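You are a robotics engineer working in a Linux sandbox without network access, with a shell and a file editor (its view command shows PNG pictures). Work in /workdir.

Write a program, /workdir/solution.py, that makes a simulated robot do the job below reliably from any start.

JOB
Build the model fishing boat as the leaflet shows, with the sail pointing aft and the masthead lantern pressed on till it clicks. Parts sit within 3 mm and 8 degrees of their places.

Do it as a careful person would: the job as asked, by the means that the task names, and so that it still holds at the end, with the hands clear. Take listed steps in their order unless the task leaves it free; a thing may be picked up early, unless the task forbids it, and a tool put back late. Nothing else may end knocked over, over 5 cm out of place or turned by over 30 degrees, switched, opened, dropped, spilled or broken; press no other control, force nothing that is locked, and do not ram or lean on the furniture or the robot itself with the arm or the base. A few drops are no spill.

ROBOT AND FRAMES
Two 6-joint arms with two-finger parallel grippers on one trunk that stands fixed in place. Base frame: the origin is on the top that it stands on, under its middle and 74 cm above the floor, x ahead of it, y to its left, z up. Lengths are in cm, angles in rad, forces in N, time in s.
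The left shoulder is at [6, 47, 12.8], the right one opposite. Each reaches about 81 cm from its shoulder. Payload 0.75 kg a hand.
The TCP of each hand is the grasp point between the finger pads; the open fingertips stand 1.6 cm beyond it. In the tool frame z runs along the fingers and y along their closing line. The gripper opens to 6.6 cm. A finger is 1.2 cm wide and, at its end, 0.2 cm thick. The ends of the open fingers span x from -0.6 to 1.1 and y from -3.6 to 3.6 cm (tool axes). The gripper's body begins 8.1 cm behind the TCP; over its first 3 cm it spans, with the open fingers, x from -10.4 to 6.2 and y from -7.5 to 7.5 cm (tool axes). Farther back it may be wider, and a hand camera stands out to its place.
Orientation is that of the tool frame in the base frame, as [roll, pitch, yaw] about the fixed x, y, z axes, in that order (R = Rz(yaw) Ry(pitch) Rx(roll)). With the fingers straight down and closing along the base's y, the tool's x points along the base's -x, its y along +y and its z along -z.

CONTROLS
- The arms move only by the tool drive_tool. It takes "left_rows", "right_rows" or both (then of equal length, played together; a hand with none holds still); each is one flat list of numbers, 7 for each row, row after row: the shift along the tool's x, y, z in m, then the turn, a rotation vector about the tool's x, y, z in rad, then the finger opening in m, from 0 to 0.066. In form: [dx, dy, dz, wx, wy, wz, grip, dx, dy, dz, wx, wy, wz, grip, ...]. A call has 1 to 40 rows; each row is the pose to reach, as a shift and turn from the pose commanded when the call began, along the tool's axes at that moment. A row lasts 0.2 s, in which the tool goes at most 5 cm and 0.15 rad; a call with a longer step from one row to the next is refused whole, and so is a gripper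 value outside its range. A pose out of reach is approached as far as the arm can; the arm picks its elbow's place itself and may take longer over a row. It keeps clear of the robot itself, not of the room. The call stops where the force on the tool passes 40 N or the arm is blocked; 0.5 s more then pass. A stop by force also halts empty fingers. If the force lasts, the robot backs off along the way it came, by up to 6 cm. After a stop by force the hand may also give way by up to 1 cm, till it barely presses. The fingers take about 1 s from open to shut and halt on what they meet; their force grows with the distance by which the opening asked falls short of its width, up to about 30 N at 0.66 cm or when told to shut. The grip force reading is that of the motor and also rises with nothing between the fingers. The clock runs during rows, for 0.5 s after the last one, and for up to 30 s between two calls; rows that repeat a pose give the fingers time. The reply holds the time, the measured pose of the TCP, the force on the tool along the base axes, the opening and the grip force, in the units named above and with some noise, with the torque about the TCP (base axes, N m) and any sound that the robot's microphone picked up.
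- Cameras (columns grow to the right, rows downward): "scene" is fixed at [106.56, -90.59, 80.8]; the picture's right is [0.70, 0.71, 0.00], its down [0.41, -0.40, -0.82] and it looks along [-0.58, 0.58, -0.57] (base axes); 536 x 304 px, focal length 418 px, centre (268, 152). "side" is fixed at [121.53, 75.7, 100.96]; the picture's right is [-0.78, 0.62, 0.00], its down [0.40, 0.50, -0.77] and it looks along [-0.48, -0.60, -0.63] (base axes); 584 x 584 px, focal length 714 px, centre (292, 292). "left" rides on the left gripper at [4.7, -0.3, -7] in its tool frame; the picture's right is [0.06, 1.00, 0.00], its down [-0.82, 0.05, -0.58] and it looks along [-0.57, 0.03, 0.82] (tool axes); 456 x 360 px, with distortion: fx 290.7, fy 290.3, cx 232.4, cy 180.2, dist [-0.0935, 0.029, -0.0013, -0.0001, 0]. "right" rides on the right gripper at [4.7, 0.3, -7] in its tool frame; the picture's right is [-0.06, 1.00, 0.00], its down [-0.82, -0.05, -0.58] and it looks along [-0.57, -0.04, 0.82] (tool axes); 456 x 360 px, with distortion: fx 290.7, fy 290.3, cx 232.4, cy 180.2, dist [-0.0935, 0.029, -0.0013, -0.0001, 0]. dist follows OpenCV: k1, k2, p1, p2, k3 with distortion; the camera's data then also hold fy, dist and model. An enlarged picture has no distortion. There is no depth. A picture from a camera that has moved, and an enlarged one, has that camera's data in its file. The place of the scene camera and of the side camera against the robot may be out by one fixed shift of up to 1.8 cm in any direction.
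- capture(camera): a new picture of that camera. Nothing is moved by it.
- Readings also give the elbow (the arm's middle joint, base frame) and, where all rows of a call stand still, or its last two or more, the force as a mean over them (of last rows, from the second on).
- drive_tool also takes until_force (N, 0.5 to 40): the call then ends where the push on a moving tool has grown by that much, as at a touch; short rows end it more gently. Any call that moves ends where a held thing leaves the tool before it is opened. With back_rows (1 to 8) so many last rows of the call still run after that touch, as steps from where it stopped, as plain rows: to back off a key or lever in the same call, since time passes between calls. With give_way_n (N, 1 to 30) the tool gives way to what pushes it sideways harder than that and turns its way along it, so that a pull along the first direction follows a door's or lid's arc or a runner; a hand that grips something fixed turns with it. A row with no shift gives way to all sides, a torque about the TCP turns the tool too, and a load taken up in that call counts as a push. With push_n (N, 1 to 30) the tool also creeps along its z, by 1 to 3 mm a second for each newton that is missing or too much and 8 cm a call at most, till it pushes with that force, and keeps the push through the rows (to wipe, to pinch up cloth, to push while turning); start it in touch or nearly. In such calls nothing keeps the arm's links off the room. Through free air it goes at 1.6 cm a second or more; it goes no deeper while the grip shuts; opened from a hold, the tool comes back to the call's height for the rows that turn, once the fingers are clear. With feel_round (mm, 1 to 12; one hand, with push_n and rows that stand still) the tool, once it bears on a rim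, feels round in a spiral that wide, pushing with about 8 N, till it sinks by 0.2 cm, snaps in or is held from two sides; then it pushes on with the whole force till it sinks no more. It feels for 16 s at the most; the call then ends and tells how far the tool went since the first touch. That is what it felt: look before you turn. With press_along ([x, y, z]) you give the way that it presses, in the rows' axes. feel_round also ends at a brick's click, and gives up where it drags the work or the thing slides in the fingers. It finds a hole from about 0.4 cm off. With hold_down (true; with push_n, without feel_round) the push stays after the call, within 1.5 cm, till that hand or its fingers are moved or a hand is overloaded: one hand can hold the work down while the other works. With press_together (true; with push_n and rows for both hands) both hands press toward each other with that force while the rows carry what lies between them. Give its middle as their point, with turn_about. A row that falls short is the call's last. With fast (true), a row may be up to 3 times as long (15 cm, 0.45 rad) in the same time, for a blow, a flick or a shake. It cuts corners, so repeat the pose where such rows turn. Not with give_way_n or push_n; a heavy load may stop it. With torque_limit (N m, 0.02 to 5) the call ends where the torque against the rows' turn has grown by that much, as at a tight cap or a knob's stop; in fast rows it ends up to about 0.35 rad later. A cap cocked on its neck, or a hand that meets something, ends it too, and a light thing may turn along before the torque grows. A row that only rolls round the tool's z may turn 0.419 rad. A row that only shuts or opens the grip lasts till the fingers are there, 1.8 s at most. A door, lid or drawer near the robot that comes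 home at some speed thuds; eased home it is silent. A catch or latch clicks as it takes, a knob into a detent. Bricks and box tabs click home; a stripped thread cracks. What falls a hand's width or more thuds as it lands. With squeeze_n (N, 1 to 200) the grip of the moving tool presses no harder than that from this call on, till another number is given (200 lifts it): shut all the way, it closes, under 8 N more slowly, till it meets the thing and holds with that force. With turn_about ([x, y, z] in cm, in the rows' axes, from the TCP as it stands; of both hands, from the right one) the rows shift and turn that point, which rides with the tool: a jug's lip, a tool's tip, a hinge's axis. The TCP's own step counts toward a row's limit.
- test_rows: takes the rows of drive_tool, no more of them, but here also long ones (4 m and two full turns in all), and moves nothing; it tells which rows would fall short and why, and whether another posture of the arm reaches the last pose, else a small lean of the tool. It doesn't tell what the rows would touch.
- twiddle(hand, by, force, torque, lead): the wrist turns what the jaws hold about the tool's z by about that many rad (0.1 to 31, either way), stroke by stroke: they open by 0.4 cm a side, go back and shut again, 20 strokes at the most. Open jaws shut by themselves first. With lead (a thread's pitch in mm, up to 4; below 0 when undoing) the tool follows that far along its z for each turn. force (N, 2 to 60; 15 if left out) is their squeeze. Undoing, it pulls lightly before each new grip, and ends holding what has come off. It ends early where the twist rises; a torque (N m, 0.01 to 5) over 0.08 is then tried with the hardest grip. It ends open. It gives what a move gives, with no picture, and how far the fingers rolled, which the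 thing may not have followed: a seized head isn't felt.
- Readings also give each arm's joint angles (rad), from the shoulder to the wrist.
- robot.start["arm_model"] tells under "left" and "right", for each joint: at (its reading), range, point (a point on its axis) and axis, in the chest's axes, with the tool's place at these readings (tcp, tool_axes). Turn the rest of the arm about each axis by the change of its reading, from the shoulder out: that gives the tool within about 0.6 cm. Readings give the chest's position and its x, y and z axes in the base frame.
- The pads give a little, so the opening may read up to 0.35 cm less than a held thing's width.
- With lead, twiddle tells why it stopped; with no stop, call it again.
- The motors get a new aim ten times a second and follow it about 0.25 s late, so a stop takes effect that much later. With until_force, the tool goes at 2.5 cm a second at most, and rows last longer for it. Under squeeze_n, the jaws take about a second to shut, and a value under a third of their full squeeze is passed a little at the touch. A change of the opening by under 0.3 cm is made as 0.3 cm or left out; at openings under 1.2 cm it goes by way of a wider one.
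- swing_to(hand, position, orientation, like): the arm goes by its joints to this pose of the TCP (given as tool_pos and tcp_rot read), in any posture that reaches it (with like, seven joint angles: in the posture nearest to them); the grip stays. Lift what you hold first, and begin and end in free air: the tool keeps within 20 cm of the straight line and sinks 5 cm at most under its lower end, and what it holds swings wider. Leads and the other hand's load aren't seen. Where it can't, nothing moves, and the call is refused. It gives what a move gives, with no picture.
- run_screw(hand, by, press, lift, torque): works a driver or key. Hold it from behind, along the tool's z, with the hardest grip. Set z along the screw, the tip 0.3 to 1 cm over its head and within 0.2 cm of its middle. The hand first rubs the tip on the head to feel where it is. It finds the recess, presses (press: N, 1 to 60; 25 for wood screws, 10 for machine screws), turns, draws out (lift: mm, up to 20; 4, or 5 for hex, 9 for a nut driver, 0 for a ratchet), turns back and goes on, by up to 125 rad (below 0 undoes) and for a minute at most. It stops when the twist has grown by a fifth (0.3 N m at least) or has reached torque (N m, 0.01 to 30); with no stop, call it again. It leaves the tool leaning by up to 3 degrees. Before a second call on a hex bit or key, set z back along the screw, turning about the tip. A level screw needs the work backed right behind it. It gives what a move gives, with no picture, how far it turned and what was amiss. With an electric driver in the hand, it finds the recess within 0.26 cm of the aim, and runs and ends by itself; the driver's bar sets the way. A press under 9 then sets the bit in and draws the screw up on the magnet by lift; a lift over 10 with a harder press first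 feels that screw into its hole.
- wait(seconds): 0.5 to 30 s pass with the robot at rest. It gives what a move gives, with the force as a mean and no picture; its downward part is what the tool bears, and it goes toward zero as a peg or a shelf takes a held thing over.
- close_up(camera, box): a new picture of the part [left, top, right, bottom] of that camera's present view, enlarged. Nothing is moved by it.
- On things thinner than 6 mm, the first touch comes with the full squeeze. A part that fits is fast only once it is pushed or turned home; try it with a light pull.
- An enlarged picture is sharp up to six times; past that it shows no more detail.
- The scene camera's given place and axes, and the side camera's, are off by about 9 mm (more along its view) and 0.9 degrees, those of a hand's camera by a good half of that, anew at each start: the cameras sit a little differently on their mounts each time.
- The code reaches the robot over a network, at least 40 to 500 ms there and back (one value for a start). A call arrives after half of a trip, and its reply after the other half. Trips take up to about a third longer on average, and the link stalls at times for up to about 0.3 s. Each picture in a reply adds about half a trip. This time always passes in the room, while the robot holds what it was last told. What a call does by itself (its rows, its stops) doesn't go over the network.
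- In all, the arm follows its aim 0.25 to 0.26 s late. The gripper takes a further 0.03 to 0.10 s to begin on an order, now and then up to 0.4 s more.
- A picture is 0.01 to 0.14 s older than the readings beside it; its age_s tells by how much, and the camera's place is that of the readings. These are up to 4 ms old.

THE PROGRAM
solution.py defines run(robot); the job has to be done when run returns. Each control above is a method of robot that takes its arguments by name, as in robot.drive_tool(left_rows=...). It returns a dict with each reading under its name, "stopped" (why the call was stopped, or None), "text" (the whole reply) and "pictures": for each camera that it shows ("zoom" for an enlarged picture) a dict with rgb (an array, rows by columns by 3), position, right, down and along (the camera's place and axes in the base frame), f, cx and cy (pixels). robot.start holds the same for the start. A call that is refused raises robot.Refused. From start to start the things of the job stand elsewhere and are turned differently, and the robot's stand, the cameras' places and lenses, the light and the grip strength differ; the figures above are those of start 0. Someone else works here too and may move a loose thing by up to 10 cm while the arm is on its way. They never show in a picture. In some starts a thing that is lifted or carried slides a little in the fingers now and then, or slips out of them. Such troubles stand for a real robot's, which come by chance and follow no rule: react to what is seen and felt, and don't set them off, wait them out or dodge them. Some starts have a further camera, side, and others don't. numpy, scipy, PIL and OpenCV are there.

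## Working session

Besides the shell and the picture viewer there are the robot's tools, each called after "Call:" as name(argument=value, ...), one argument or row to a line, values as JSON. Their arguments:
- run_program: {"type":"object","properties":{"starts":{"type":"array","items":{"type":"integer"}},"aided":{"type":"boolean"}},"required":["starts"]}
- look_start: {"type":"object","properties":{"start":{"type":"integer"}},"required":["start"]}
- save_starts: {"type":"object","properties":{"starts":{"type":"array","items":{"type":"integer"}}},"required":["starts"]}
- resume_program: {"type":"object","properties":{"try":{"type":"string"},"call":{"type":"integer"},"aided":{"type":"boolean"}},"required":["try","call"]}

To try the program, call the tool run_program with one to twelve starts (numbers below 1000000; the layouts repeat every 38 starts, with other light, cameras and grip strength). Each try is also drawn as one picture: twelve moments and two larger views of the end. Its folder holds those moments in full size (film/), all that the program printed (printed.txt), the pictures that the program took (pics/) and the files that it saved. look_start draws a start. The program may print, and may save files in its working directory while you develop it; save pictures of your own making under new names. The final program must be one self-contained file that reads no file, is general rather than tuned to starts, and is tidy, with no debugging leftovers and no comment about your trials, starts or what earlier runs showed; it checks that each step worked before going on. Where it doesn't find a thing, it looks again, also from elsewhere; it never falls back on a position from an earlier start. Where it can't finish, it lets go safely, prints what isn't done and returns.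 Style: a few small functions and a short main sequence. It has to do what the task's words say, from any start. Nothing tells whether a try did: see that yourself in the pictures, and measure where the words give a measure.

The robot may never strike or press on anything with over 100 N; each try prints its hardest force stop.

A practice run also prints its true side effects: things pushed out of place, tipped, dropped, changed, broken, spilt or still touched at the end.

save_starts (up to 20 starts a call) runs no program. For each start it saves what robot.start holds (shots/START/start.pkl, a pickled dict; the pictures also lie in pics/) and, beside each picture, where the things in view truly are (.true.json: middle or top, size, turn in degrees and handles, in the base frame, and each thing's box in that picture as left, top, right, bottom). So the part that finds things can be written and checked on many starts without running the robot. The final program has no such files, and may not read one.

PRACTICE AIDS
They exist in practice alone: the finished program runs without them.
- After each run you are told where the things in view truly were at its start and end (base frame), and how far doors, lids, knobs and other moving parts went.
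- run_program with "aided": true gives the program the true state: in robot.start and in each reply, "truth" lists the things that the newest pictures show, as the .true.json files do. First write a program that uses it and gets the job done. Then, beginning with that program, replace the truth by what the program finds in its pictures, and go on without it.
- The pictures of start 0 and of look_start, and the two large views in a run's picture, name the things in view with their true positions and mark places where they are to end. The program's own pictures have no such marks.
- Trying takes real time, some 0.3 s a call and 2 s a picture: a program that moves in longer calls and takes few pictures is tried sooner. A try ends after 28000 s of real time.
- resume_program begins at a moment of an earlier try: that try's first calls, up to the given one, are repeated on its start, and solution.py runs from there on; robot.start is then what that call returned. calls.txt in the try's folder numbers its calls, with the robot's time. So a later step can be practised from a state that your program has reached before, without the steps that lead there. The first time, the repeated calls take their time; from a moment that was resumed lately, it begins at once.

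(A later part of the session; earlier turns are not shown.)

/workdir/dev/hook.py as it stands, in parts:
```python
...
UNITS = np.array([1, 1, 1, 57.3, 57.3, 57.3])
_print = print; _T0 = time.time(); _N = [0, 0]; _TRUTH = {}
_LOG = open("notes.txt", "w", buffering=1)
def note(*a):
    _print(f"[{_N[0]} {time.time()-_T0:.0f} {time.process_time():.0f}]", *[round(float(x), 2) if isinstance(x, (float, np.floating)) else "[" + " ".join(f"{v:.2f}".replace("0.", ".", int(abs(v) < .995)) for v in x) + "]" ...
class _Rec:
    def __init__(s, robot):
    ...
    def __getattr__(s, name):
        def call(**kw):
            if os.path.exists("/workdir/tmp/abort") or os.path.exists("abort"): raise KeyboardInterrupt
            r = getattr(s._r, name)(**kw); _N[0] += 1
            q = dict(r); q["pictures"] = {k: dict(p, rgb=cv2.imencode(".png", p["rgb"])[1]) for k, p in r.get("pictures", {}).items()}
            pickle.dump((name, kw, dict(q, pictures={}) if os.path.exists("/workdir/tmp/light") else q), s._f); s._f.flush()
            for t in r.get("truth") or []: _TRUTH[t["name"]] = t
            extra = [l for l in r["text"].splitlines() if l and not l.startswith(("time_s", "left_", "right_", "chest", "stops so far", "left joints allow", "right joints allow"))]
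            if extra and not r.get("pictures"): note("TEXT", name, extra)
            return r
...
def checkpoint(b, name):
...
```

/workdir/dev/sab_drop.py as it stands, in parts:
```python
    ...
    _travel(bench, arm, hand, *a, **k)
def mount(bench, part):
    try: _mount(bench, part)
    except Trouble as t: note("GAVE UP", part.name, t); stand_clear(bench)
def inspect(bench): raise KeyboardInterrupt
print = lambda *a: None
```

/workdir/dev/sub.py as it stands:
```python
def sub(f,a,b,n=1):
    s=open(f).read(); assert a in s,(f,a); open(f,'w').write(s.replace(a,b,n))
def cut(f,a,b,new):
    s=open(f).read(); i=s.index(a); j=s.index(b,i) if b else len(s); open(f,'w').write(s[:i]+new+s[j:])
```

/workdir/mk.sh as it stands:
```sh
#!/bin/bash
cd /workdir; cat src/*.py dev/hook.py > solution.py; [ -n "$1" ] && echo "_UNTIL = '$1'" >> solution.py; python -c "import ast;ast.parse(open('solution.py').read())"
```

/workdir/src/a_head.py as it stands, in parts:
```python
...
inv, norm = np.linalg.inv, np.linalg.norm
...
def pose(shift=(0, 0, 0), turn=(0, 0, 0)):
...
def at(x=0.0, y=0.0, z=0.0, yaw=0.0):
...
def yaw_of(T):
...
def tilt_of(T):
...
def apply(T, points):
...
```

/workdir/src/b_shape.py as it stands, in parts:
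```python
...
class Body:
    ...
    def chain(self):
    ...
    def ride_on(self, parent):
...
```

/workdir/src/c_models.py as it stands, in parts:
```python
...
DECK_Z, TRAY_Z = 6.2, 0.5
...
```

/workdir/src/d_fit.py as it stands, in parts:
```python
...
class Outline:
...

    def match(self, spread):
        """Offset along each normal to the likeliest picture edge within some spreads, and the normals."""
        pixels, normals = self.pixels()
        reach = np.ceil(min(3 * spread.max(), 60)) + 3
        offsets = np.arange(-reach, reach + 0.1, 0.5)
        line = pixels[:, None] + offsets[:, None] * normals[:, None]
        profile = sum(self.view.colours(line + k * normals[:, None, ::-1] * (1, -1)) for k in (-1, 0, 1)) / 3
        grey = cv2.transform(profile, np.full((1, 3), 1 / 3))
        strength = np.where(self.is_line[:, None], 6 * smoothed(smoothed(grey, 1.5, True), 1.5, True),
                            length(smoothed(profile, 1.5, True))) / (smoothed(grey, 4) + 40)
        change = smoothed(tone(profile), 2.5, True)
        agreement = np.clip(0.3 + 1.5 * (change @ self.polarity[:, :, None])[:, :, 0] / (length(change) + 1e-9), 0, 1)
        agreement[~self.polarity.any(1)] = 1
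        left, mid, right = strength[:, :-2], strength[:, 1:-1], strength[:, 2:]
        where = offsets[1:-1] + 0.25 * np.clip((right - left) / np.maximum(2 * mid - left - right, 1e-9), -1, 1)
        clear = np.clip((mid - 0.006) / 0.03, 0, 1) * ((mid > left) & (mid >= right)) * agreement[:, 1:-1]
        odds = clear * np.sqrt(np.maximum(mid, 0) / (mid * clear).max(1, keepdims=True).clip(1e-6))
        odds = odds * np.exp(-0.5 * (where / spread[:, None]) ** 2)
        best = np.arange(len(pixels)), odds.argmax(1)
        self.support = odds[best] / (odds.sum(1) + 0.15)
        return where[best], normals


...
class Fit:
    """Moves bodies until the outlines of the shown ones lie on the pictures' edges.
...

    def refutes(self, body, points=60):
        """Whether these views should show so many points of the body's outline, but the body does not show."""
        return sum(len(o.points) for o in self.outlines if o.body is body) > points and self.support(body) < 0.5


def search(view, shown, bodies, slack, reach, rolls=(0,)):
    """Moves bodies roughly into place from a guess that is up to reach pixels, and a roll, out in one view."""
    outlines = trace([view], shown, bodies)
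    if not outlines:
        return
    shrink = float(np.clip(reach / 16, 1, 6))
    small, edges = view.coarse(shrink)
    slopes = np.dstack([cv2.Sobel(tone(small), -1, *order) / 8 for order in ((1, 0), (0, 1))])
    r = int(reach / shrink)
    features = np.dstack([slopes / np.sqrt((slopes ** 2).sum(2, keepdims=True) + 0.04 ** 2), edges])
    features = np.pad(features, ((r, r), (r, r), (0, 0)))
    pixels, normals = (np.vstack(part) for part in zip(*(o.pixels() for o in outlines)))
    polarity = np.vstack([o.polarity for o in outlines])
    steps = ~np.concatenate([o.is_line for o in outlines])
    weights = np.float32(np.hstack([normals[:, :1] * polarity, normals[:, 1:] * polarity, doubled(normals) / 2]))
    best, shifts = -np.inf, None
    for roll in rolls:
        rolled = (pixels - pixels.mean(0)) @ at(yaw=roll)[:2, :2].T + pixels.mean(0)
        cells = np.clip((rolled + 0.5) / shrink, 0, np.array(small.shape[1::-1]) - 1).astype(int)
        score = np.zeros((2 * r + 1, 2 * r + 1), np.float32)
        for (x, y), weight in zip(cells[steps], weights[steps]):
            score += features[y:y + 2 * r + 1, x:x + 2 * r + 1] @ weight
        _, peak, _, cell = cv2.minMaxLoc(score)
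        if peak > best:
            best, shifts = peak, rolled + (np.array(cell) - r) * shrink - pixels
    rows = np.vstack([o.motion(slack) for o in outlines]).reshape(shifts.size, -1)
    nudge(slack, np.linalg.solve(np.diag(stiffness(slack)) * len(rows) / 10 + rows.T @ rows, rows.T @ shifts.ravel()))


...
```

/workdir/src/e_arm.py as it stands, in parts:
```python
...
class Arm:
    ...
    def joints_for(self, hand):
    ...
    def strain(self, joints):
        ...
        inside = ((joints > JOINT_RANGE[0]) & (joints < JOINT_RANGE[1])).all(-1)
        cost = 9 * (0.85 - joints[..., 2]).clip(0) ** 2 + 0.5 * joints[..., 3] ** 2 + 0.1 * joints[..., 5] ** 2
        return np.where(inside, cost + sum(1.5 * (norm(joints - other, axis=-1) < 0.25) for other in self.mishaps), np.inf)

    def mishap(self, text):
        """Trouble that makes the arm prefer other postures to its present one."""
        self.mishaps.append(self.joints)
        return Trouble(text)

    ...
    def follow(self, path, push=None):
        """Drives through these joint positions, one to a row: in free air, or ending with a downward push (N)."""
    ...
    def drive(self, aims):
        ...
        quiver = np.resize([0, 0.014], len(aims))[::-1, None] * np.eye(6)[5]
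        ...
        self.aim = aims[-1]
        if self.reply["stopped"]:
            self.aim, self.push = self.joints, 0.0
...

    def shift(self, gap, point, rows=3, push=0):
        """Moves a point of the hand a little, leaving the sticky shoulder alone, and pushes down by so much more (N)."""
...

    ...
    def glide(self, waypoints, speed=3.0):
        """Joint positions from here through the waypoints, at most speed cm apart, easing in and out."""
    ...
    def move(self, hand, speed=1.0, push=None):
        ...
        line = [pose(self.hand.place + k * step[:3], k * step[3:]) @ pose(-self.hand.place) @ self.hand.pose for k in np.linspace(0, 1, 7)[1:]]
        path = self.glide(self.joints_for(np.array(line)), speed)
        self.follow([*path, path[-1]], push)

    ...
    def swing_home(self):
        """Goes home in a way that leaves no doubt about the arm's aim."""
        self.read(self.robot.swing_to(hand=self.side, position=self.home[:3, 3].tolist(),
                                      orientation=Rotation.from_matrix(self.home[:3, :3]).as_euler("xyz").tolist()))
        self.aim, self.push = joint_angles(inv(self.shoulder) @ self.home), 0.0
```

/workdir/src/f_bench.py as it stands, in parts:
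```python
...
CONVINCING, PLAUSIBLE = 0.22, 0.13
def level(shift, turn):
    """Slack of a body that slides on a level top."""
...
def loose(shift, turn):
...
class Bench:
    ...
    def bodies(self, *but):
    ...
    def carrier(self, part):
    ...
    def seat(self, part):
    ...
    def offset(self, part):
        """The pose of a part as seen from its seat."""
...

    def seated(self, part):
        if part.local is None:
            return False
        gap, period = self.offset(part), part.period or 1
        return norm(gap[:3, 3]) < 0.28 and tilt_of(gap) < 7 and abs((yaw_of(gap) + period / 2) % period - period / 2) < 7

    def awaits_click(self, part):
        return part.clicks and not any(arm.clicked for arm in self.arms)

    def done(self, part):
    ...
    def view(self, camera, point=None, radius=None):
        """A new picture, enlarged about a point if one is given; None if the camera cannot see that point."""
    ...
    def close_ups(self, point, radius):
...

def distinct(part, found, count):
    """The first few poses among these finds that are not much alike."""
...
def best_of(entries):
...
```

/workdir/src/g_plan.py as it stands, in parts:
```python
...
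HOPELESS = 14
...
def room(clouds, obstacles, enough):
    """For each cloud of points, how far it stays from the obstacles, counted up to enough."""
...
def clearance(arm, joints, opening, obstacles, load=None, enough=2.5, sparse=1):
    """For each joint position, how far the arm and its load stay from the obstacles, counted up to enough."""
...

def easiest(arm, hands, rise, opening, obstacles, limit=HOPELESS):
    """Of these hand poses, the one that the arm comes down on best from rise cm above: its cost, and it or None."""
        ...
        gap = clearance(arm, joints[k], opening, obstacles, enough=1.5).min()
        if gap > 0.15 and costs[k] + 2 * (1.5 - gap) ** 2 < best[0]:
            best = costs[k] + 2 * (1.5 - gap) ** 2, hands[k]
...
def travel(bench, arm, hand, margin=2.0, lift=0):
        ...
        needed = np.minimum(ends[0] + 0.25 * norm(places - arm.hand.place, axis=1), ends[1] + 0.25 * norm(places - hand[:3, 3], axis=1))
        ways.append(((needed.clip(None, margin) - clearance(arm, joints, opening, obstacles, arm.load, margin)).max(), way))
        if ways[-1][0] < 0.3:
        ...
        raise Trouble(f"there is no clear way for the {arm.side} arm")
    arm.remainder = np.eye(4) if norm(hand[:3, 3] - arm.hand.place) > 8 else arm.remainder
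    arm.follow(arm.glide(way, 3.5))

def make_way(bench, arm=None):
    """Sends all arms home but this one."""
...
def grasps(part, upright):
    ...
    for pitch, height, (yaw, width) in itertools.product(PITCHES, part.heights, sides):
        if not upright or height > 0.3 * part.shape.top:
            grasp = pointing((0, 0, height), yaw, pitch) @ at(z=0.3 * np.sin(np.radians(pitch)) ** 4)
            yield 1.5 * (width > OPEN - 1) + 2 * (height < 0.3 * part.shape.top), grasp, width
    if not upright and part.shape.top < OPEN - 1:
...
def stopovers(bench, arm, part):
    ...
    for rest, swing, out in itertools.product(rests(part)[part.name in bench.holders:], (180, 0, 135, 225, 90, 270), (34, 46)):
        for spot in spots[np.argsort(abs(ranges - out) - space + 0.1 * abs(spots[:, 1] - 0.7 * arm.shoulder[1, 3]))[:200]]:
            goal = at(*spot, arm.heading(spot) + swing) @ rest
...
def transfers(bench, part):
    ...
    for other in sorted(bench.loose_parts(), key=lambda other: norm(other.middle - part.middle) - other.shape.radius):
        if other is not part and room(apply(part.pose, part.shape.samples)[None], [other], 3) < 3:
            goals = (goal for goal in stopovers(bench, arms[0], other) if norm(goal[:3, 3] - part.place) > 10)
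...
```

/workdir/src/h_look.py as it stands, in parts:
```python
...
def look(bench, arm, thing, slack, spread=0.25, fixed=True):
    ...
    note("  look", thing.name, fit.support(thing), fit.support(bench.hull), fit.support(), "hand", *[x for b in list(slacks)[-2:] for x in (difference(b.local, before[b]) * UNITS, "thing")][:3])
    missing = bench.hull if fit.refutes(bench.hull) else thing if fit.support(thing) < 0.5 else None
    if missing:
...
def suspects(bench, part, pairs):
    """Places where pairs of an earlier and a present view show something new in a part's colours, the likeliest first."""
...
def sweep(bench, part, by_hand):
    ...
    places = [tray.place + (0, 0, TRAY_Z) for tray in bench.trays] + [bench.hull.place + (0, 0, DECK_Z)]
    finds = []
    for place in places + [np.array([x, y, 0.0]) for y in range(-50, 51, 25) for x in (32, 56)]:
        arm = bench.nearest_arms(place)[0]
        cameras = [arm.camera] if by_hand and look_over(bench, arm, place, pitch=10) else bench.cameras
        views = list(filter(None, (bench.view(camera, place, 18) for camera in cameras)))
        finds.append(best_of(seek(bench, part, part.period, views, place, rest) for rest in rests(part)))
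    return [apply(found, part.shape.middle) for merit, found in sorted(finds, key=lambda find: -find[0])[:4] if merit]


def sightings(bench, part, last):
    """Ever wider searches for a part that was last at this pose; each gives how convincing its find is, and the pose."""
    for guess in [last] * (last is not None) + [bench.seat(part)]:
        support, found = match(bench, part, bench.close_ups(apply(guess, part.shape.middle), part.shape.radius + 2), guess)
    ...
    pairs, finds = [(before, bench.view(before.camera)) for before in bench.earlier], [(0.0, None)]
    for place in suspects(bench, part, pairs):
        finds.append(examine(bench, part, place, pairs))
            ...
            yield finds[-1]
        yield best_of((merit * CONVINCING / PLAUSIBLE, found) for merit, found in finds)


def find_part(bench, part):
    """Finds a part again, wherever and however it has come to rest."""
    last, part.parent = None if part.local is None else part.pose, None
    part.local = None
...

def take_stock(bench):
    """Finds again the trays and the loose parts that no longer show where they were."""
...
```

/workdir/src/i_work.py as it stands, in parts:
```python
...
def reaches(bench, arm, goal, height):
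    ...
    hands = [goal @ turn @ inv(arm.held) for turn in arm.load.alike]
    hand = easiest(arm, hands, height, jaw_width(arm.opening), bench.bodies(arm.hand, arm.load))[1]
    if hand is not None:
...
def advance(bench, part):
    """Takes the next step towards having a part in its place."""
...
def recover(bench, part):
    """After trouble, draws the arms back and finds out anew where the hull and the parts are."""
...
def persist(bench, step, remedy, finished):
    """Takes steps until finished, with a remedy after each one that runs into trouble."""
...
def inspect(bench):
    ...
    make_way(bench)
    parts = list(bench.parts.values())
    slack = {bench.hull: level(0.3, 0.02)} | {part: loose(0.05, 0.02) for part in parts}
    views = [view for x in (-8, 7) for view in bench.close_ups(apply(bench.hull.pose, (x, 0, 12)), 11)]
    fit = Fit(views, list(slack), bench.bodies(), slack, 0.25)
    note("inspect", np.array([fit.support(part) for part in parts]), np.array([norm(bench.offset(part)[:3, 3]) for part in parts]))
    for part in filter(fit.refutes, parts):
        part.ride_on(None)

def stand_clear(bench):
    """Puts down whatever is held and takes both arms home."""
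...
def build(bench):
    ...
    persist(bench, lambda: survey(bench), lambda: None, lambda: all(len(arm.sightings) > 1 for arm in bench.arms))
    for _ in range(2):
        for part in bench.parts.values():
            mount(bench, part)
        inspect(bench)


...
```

```bash
cd /workdir && cat > tmp/e.py <<'EOF'
import sys; sys.path.insert(0,'dev')
from sub import *
A,B,C,E,F,G,H,I=['src/'+n+'.py' for n in 'a_head b_shape c_models e_arm f_bench g_plan h_look i_work'.split()]
sub(G,"""        if not upright or height > 0.3 * part.shape.top:
""","""        low = part.shape.top - height > 6
        if not (upright and low):
""")
sub(G,"2 * (height < 0.3 * part.shape.top)","2 * low")
sub(G,"obstacles, limit=HOPELESS):","obstacles, limit=HOPELESS, margin=0.15):")
sub(G,"if gap > 0.15 and","if gap > margin and")
sub(I,"bench.bodies(arm.hand, arm.load))[1]","bench.bodies(arm.hand, arm.load), HOPELESS + 3, -0.15)[1]")
sub(G,"abs(ranges - out) - space + ","abs(ranges - out) - space - 12 * spots[:, 2] + ")
sub(G,"        if other is not part and room(","        if other is not part and other.name not in bench.holders and room(")
cut(G,"        ways.append(((needed","    arm.remainder = np.eye(4) if",'''        gaps = clearance(arm, joints, opening, obstacles, arm.load, margin)
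        if lift or gaps.min() > min(*ends, 0.4 * margin) - 0.35:
            ways.append(((needed.clip(None, margin) - gaps).max(), way))
            if ways[-1][0] < 0.3:
                break
    if not ways:
        raise arm.mishap(f"there is no clear way for the {arm.side} arm", goal)
''')
sub(G,"arm.follow(arm.glide(way, 3.5))","arm.follow(arm.glide(min(ways, key=lambda entry: entry[0])[1], 3.5))")
sub(E,'''    def mishap(self, text):
        """Trouble that makes the arm prefer other postures to its present one."""
        self.mishaps.append(self.joints)''','''    def mishap(self, text, joints=None):
        """Trouble that makes the arm prefer other postures to this one, or to its present one."""
        self.mishaps.append(self.joints if joints is None else joints)''')
cut(E,"        cost = 9 * (0.85","        return np.where(inside",'''        _, _, bend, twist, wrist, roll = np.moveaxis(joints, -1, 0)
        cost = 9 * (0.85 - bend).clip(0) ** 2 + 0.5 * twist ** 2 + 40 * (0.4 - wrist).clip(0) ** 2 + 0.1 * roll ** 2
''')
cut(E,'        if self.reply["stopped"]:','    def shift(','''        if self.reply["stopped"] or "hand out of reach" in self.reply["text"]:
            self.aim, self.push = self.joints, 0.0
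            raise self.mishap((self.reply["stopped"] or "the arm is at the end of its range").split(";")[0].split(": ")[-1])

''')
cut(E,"        path = self.glide(self.joints_for(np.array(line)), speed)","        self.follow([*path",'''        waypoints = self.joints_for(np.array(line))
        if abs(np.diff([self.joints, *waypoints], axis=0)).max() > 0.5:
            raise self.mishap(f"the {self.side} wrist would have to flip over")
        path = self.glide(waypoints, speed)
''')
sub(E,"position=self.home[:3, 3].tolist(),\n","position=self.home[:3, 3].tolist(), like=[0, 0, 0, 1.5, 0, 1.5, 0],\n")
cut(F,"def match(","def distinct(",'''def lift_out(bench, body):
    """Lifts a body that is sunk into the table or a tray, and returns by how much."""
    corners = apply(body.pose, body.shape.corners)
    on_tray = np.any([(abs(apply(inv(tray.pose), corners)[:, :2]) < (9.6, 12.6)).all(1) for tray in bench.trays], 0)
    depth = max(0, *(TRAY_Z * on_tray - corners[:, 2]))
    body.local = at(z=depth) @ body.local
    return depth


def match(bench, body, views, guess, slack=(0.5, 0.5, 0.05, 0.03, 0.03, 0.2), measure=Fit.support):
    """Fits a body to the views from a guess. Returns how well it fits, and its pose."""
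    body.local, bodies = guess, bench.bodies(body) + [body]
    fit = Fit(views, [body], bodies, {body: slack}, 0.3)
    if lift_out(bench, body) > 0.2:
        fit = Fit(views, [body], bodies, {body: level(0.5, 0.1)}, 0.3)
    return measure(fit), body.local


''')
EOF
python tmp/e.py; grep -h "TROUBLE stopped" runs/0[12]*/notes.txt | cut -d' ' -f4- | sed -E 's/[0-9]+/N/g' | sort | uniq -c | cut -c1-250; cat dev/t41.py
```

```text
      3 TROUBLE stopped in row N (left hand): the force on the tool passed its limit at N N (the readings are from after the stop)
      4 TROUBLE stopped in row N (right hand): the held thing left the tool
from drops import *
mode=sys.argv[1]; part=int(sys.argv[2]); cases=[(int(a.split(':')[0]),a.split(':')[1]) for a in sys.argv[3:]] or CASES[part::2]
ims=[]
for s,n in cases:
    b,p,D=case(s,n); views=D['tight']
    if mode=='one': views=[v for v in views if v.camera.name=='scene']
    if mode!='fixed' and D['hand']:
        setstate(b,D['state2']); views=views+D['hand'][-1:]
    place=D['true']+np.random.default_rng(s).normal(size=3); place[2]=D['truth']['foot_top_z'][0]; place[2]=b.heights(place[None])[0]
    t=time.time(); m,T=tumble(b,p,views,place); p.local=T; pickle.dump(T,open(f'tmp/found/{s}_{n}.pkl','wb')) if mode=='hand' else 0; k=L[-1][3].argmax()
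    c=apply(T,p.shape.corners); err=p.middle-D['true']; dt=tilt_of(T)-D['truth']['tilt']
    print(f'{s:2d} {n:16s} m {m:.2f} s {L[-1][4][k]:.2f} err {norm(err[:2]):.1f} {err[2]:.1f} tilt {tilt_of(T):.0f}/{D["truth"]["tilt"]} {time.time()-t:.0f}s', 'BAD' if abs(dt)>8 or norm(err)>1.5 else '',flush=True)
    if sys.argv[3:]:
        f=Fit(views,[p],b.bodies(),{p:loose(0,0)},.03); ims.append(np.vstack([cv2.resize(draw(v,f.outlines,1.5),(330,330),interpolation=cv2.INTER_AREA) for v in (views*3)[:3]]))
if ims: cv2.imwrite('tmp/a.png',np.hstack(ims))
```

```bash
cd /workdir && grep -h "inspect" runs/02[3]*/notes.txt runs/01[89]*/notes.txt | cut -d' ' -f4- | cut -c1-200; (timeout 570 python dev/t41.py hand 0 > tmp/o0.txt 2>&1 & timeout 570 python dev/t41.py hand 1 > tmp/o1.txt 2>&1; wait); cat tmp/o0.txt tmp/o1.txt | wc -l; cat tmp/o0.txt tmp/o1.txt | grep -E "BAD|m 0\.[01]|Error|sail|foremast"
```

```text
inspect [.83 .82 .71 .64 .75 .69 .75 .76 .73 .79 .80 .75 .71] [.06 .04 .04 .06 .04 .06 .01 .05 .01 .05 .04 .03 .02]
inspect [.83 .81 .71 .65 .74 .70 .75 .77 .72 .79 .81 .75 .70] [.06 .04 .04 .05 .04 .05 .00 .05 .01 .05 .04 .03 .02]
inspect [.82 .79 .67 .61 .76 .54 .75 .71 .79 .70 .71 .71 .74] [.03 .05 .07 .04 .02 .04 .02 .07 .04 .03 .09 .04 .07]
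inspect [.82 .80 .67 .60 .75 .54 .75 .70 .79 .70 .72 .71 .74] [.03 .05 .08 .04 .03 .04 .02 .07 .04 .03 .09 .05 .06]
inspect [.83 .78 .74 .67 .76 .68 .71 .71 .71 .75 .77 .77 .78] [.05 .04 .05 .04 .03 .03 .03 .10 .05 .04 .06 .07 .06]
inspect [.83 .78 .74 .67 .76 .67 .71 .71 .70 .75 .77 .77 .77] [.05 .04 .05 .03 .02 .03 .03 .10 .05 .04 .06 .07 .06]
inspect [.83 .80 .78 .63 .75 .82 .77 .60 .74 .82 .79 .78 .77] [.06 .06 .10 .04 .03 .04 .06 .10 .05 .03 .23 .10 .14]
inspect [.83 .81 .78 .61 .76 .82 .77 .60 .74 .83 .78 .79 .78] [.08 .07 .10 .04 .04 .05 .08 .08 .05 .04 .24 .10 .14]
inspect [.83 .82 .70 .53 .67 .72 .75 .69 .75 .71 .79 .70 .78] [.06 .03 .04 .07 .08 .02 .02 .14 .06 .04 .25 .08 .21]
inspect [.83 .82 .70 .53 .67 .72 .75 .68 .75 .71 .80 .69 .79] [.07 .04 .03 .09 .08 .02 .03 .14 .06 .04 .25 .08 .21]
inspect [.82 .79 .73 .71 .75 .75 .75 .77 .75 .79 .80 .77 .76] [.06 .03 .06 .02 .05 .03 .04 .04 .04 .04 .06 .06 .04]
inspect [.81 .79 .72 .68 .75 .75 .75 .75 .75 .79 .80 .78 .76] [.06 .03 .06 .02 .05 .03 .04 .03 .04 .04 .07 .06 .03]
inspect [.83 .78 .74 .67 .75 .68 .73 .73 .80 .81 .74 .79 .80] [.05 .04 .03 .04 .06 .03 .03 .05 .01 .02 .02 .07 .04]
inspect [.83 .77 .74 .67 .76 .67 .73 .73 .80 .81 .74 .79 .80] [.04 .04 .04 .04 .07 .03 .03 .04 .01 .02 .02 .08 .04]
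67
 6 cabin            m 0.49 s 0.84 err 0.2 -0.0 tilt 7/173 12s BAD
 6 sail             m 0.31 s 0.77 err 0.1 0.1 tilt 114/114 14s 
17 sail             m 0.35 s 0.77 err 0.3 0.0 tilt 2/2 15s 
25 sail             m 0.38 s 0.79 err 0.3 0.0 tilt 117/117 25s 
14 foremast         m 0.30 s 0.76 err 0.1 -0.1 tilt 82/82 9s 
20 foremast         m 0.35 s 0.82 err 0.1 0.1 tilt 89/90 7s 
 9 cabin            m 0.39 s 0.76 err 0.2 -0.1 tilt 7/173 12s BAD
17 wheelhouse       m 0.14 s 0.60 err 0.2 0.0 tilt 0/0 11s 
14 sail             m 0.37 s 0.78 err 0.3 -0.1 tilt 10/10 15s 
20 sail             m 0.38 s 0.81 err 0.1 0.0 tilt 86/86 15s 
 6 foremast         m 0.26 s 0.69 err 0.0 -0.1 tilt 90/90 9s 
17 foremast         m 0.36 s 0.79 err 0.2 0.0 tilt 0/0 9s 
```

```bash
cd /workdir && grep -h "DONE foremast\|DONE masthead\|DONE pressed\|DONE barrel" runs/023_start{131,147,5}/notes.txt | cut -d' ' -f4-; for s in 131 147; do sed -n '/CHECKPOINT masthead/,/inspect/p' runs/023_start$s/notes.txt | grep "press\|offset" | tail -12 | cut -d' ' -f4- | head -14; done; cat runs/023_start147/printed.txt; ls runs/023_start147 | grep -v "fit_\|state_"; ls runs/023_start147 | grep fit_ | tail -3; cp runs/023_start147/$(ls runs/023_start147 | grep fit_ | tail -1) tmp/a.jpg; python -c "
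import cv2; a=cv2.imread('tmp/a.jpg'); cv2.imwrite('tmp/a.png',a[:,a.shape[1]//2:])"; cat dev/sum.py
```

```text
DONE foremast [.14 .17 -.07 1.31 -1.21]
DONE barrel [.09 .10 .01 -1.12 1.43]
DONE masthead lantern [.09 .10 .03 -1.12 .66]
DONE foremast [.14 .19 -.08 1.48 -1.23]
DONE barrel [.06 .08 .02 -1.45 1.01]
DONE masthead lantern [.09 .14 .14 -.93 .57]
DONE pressed [.13 .17 .03 -1.67 .78]
DONE foremast [-.00 .01 -.05 -.08 .05]
DONE barrel [.06 .01 -.00 -.31 -.23]
DONE masthead lantern [.04 -.01 .03 .33 -.51]
  offset [-.03 .16 3.02 .50 -.19 -.49]
  offset [-.03 .07 1.89 .30 .11 -.24]
  offset [.04 -.08 .92 -.47 .59 -.33]
  offset [.06 .10 .52 -.47 .71 -.13]
  offset [.08 .11 .16 -.18 -.18 -.14]
press 2.0 [-.06 .07 -.08] [-8.5, 8.9, -2.4]
press 4.0 [-.09 .09 -.05] [-7.5, 7.1, 3.3]
press 6.0 [-.07 .08 -.04] [-6.3, 5.2, 5.5]
press 8.0 [.07 -.05 -.03] [-6.0, 5.9, 6.8]
press 10.0 [.04 -.02 -.01] [-2.8, 2.4, 10.8]
press 4.0 [.10 -.07 -.01] [7.6, -9.5, 6.7]
press 6.0 [.15 -.24 -.00] [-2.0, 2.6, 1.8]
press 8.0 [.14 .00 .02] [-2.4, 2.5, 4.4]
press 10.0 [.11 -.15 .06] [-1.9, 2.1, 6.2]
press 12.0 [.14 -.13 .06] [0.7, -0.2, 9.9]
press 14.0 [.04 -.06 .05] [2.9, -3.7, 14.9]
press 16.0 [.01 -.04 .10] [4.0, -4.7, 17.4]
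press 18.0 [.08 -.06 .10] [0.9, -0.7, 14.5]
press 20.0 [.16 -.13 .13] [2.3, -2.1, 18.7]
press 22.0 [.11 -.13 .14] [-0.3, 1.0, 19.7]
press 24.0 [.04 -.08 .16] [1.0, -1.4, 23.3]
DONE pressed [.13 .17 .03 -1.67 .78]
Trouble: stopped in row 8 (right hand): the held thing left the tool
The boat is built.
calls.txt
film.png
notes.txt
printed.txt
solution.py
fit_0606_198.jpg
fit_0611_199.jpg
fit_0615_200.jpg
import sys,re
for run in sys.argv[1:]:
    out=[];n=c=d=0;p=''
    for l in open(f'/workdir/runs/{run}/notes.txt'):
        t=l.split('] ',1)[-1].strip()
        if t=='enter': n+=1
        if t.startswith('creep'): c+=1
        if t.startswith('down'): d+=1
        if t.startswith('press'): p=' P'+t.split()[1]
        if t.startswith('TROUBLE'): out.append('\n   '+l.split()[0]+'] '+t[:110]+'\n  ')
        if t.startswith('DONE'):
            out.append(f"{t[5:9]} e{n} c{c} d{d}{p} {t[t.index('['):]}"); n=c=d=0
    print(run,'; '.join(out), l[:20].strip())
```

View /workdir/tmp/a.png

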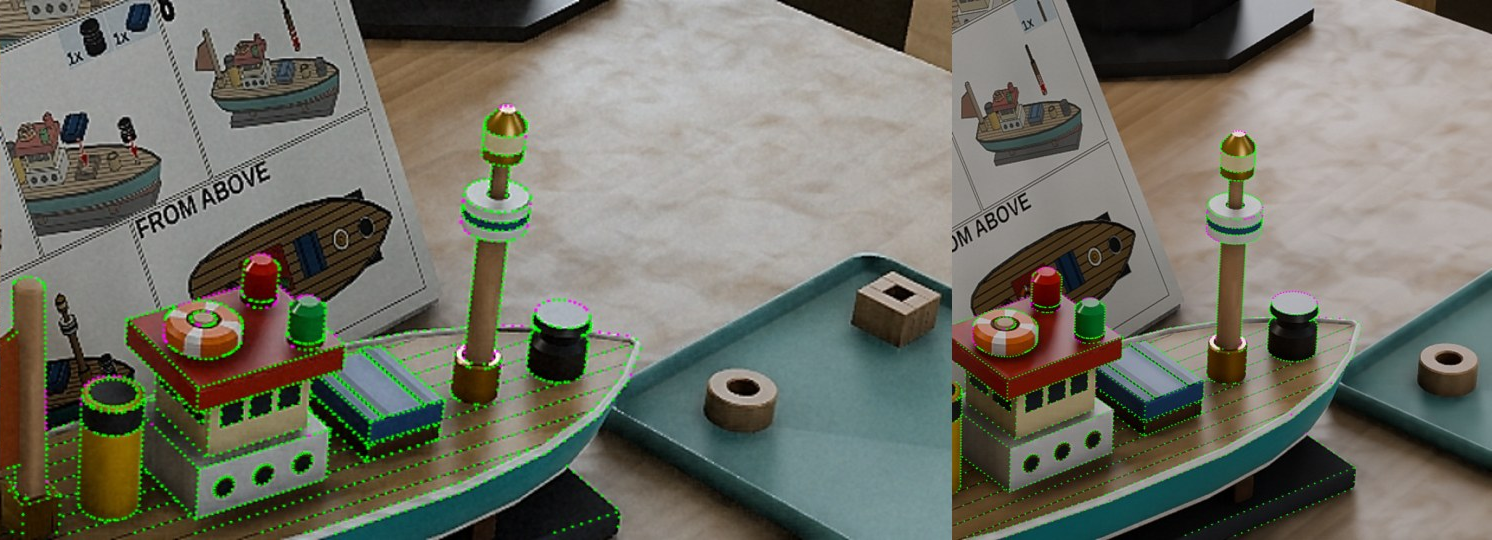

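```bash
cd /workdir && cat > tmp/e.py <<'EOF'
import sys; sys.path.insert(0,'dev')
from sub import *
A,B,C,D,E,F,G,H,I=['src/'+n+'.py' for n in 'a_head b_shape c_models d_fit e_arm f_bench g_plan h_look i_work'.split()]
cut(F,"    def seated(","    def awaits_click(",'''    def seated(self, part):
        """Whether a part is down on its peg or in its socket, which leave it no play sideways."""
        if part.local is None:
            return False
        gap, period = self.offset(part), part.period or 1
        turn = max(tilt_of(gap), abs((yaw_of(gap) + period / 2) % period - period / 2))
        return abs(gap[2, 3]) < 0.26 and norm(gap[:2, 3]) < 0.45 and turn < 7

''')
cut(D,"    def refutes(","def search(",'''    def refutes(self, body, points=60, support=0.5):
        """Whether these views should show so many points of the body's outline, but these find too little support."""
        return sum(len(o.points) for o in self.outlines if o.body is body) > points and self.support(body) < support


''')
cut(H,"    for guess in [last] *","    for place in suspects(",'''    finds = []
    for guess in [last] * (last is not None) + [bench.seat(part)]:
        support, found = match(bench, part, bench.close_ups(apply(guess, part.shape.middle), part.shape.radius + 2), guess)
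        finds.append((CONVINCING * (support / 0.66) ** 2, found))
        yield finds[-1]
    pairs = [(before, bench.view(before.camera)) for before in bench.earlier]
''')
sub(H,"        yield best_of((merit * CONVINCING / PLAUSIBLE, found) for merit, found in finds)\n",
"        yield best_of((merit and merit * CONVINCING / PLAUSIBLE * vacant(bench, part, found), found) for merit, found in finds)\n")
sub(H,"def sightings(",'''def vacant(bench, part, where):
    """Whether a part could be at this pose without being inside another thing."""
    others = [body for body in bench.others(part) if body not in (bench.carrier(part), *bench.holders.values())]
    return room(apply(where, part.shape.centres)[None], others, 1)[0] > 0


def sightings(''')
sub(H,"missing = bench.hull if fit.refutes(bench.hull) else","missing = bench.hull if fit.refutes(bench.hull, 150) else")
cut(I,"def mount(","def stand_clear(",'''def mount(bench, parts):
    """Works on the first of these parts that is not in its place, until all are."""
    def due():
        return next((part for part in parts if not bench.done(part)), None)

    checkpoint(bench, parts[-1].name)
    persist(bench, lambda: advance(bench, due()), lambda: recover(bench, due() or parts[-1]), lambda: not due())


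''')
sub(H,"def take_stock(",'''def inspect(bench):
    """Measures the boat with the arms away. A part that does not show in its place counts as loose again."""
    make_way(bench)
    parts = [part for part in bench.parts.values() if bench.hull in part.chain()]
    slack = {bench.hull: level(0.3, 0.02)} | {part: loose(0.05, 0.02) for part in parts}
    views = [view for x in (-8, 7) for view in bench.close_ups(apply(bench.hull.pose, (x, 0, 12)), 11)]
    fit = Fit(views, list(slack), bench.bodies(), slack, 0.25)
    note("inspect", np.array([fit.support(part) for part in parts]), np.array([bench.offset(part)[2, 3] for part in parts]))
    for part in parts:
        if fit.refutes(part, support=0.38):
            part.ride_on(None)


def take_stock(''')
sub(I,"        find_part(bench, part)\n        take_stock(bench)","        find_part(bench, part)\n        inspect(bench)\n        take_stock(bench)")
sub(I,"""    for _ in range(2):
        for part in bench.parts.values():
            mount(bench, part)
        inspect(bench)
""","""    parts = list(bench.parts.values())
    for count in range(len(parts)):
        mount(bench, parts[:count + 1])
    inspect(bench)
    mount(bench, parts)
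""")
sub('dev/hook.py','''            r = getattr(s._r, name)(**kw)''','''            if _N[2] > 9 or time.time() - _T0 > 4800: note("WATCHDOG"); raise KeyboardInterrupt
            r = getattr(s._r, name)(**kw)''')
sub('dev/hook.py','_N = [0, 0]','_N = [0, 0, 0]')
sub('dev/hook.py','def note(*a):\n','def note(*a):\n    _N[2] += a[0] == "TROUBLE"\n')
cut('dev/sab_drop.py','def mount(',None,'print = lambda *a: note(*a) if "Trouble" not in a[0] else None\n')
EOF
python tmp/e.py; ./final.sh; (timeout 570 python dev/t13.py 0 > tmp/o0.txt 2>&1 & timeout 570 python dev/t13.py 1 > tmp/o1.txt 2>&1; wait); cat > dev/s13.py <<'EOF'
import re,numpy as np
L=[l for f in('o0','o1') for l in open(f'/workdir/tmp/{f}.txt')]
C=[[float(x) for x in re.findall(r' (\d+\.\d)(?:/-?\d+(?= )|X)',l)] for l in L]
print(len(L),'layouts; X:',[l.split()[0] for l in L if 'X' in l], set(map(len,C))); print('max',np.max(C,0),'\nmean',np.mean(C,0).round(1))
EOF
python dev/s13.py
```

```text
unused: []
unused consts: []
1825 lines; longest 146 over 130: 27
38 layouts; X: [] {13}
max [2.5 1.5 3.4 2.9 4.6 5.9 0.2 2.8 1.4 2.  0.  2.3 1.8] 
mean [1.6 0.8 2.7 2.3 3.  4.9 0.1 1.6 1.2 2.  0.  2.  1.7]
```

```bash
cd /workdir && cp dev/sab_drop.py tmp/sabotage.py && ./mk.sh && rm -f runs/027_start{108,91,116}/stream.pkl; timeout 500 python dev/t42.py 0 6:cabin 9:roof 6:wheelhouse 20:sail 20:foremast "6:red lantern" 6:lifebuoy 6:barrel 6:funnel "6:masthead lantern" 9:capstan "9:hatch cover"
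```

```text
 6 cabin            [ 46. -36.   1.] t7 near roof 1.5:  r20/13 ok 0s
 9 roof             [ 54. -27.   1.] t19 near funnel 0.6:  r12/7 ok 0s
 6 wheelhouse       [ 46. -18.   1.] t19 near hull 4.3:  r28/9 ok 0s
20 sail             [46. 36.  1.] t86 near round holder 0.1:  l60/27>0 r20/20 ok 4s
20 foremast         [42. 24.  1.] t89 near hull 1.5:  hull[48. -0.] l60/29 ok 15s
 6 red lantern      [ 57. -18.   0.] t1 near lifebuoy 2.5:  r20/19 ok 1s
 6 lifebuoy         [50. -8.  0.] t0 near hull 5.2:  r20/20 ok 1s
 6 barrel           [53. 18.  0.] t1 near hull 3.4:  l12/13 ok 1s
 6 funnel           [ 50. -11.   1.] t90 near hull 4.1:  r90/10>90 r60/30 ok 21s
 6 masthead lantern [60. 29.  1.] t1 near barrel 6.0:  l12/13 ok 0sTraceback (most recent call last):
  File "/workdir/dev/t42.py", line 29, in <module>
    b,p=prepared(s,n); t=time.time(); near=sorted((room(apply(p.pose,p.shape.samples)[None],[o],6)[0],o.name) for o in b.others(p))[0]
        ~~~~~~~~^^^^^
  File "/workdir/dev/t42.py", line 21, in prepared
    b,p,D=case(s,n)
          ~~~~^^^^^
  File "/workdir/dev/drops.py", line 27, in case
    D['true']=np.array(D['truth']['centre'])+(b.hull.place-D['all']['model boat hull']['centre'])*(1,1,0)
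                       ~~~~~~~~~~^^^^^^^^^^
TypeError: 'NoneType' object is not subscriptable
```

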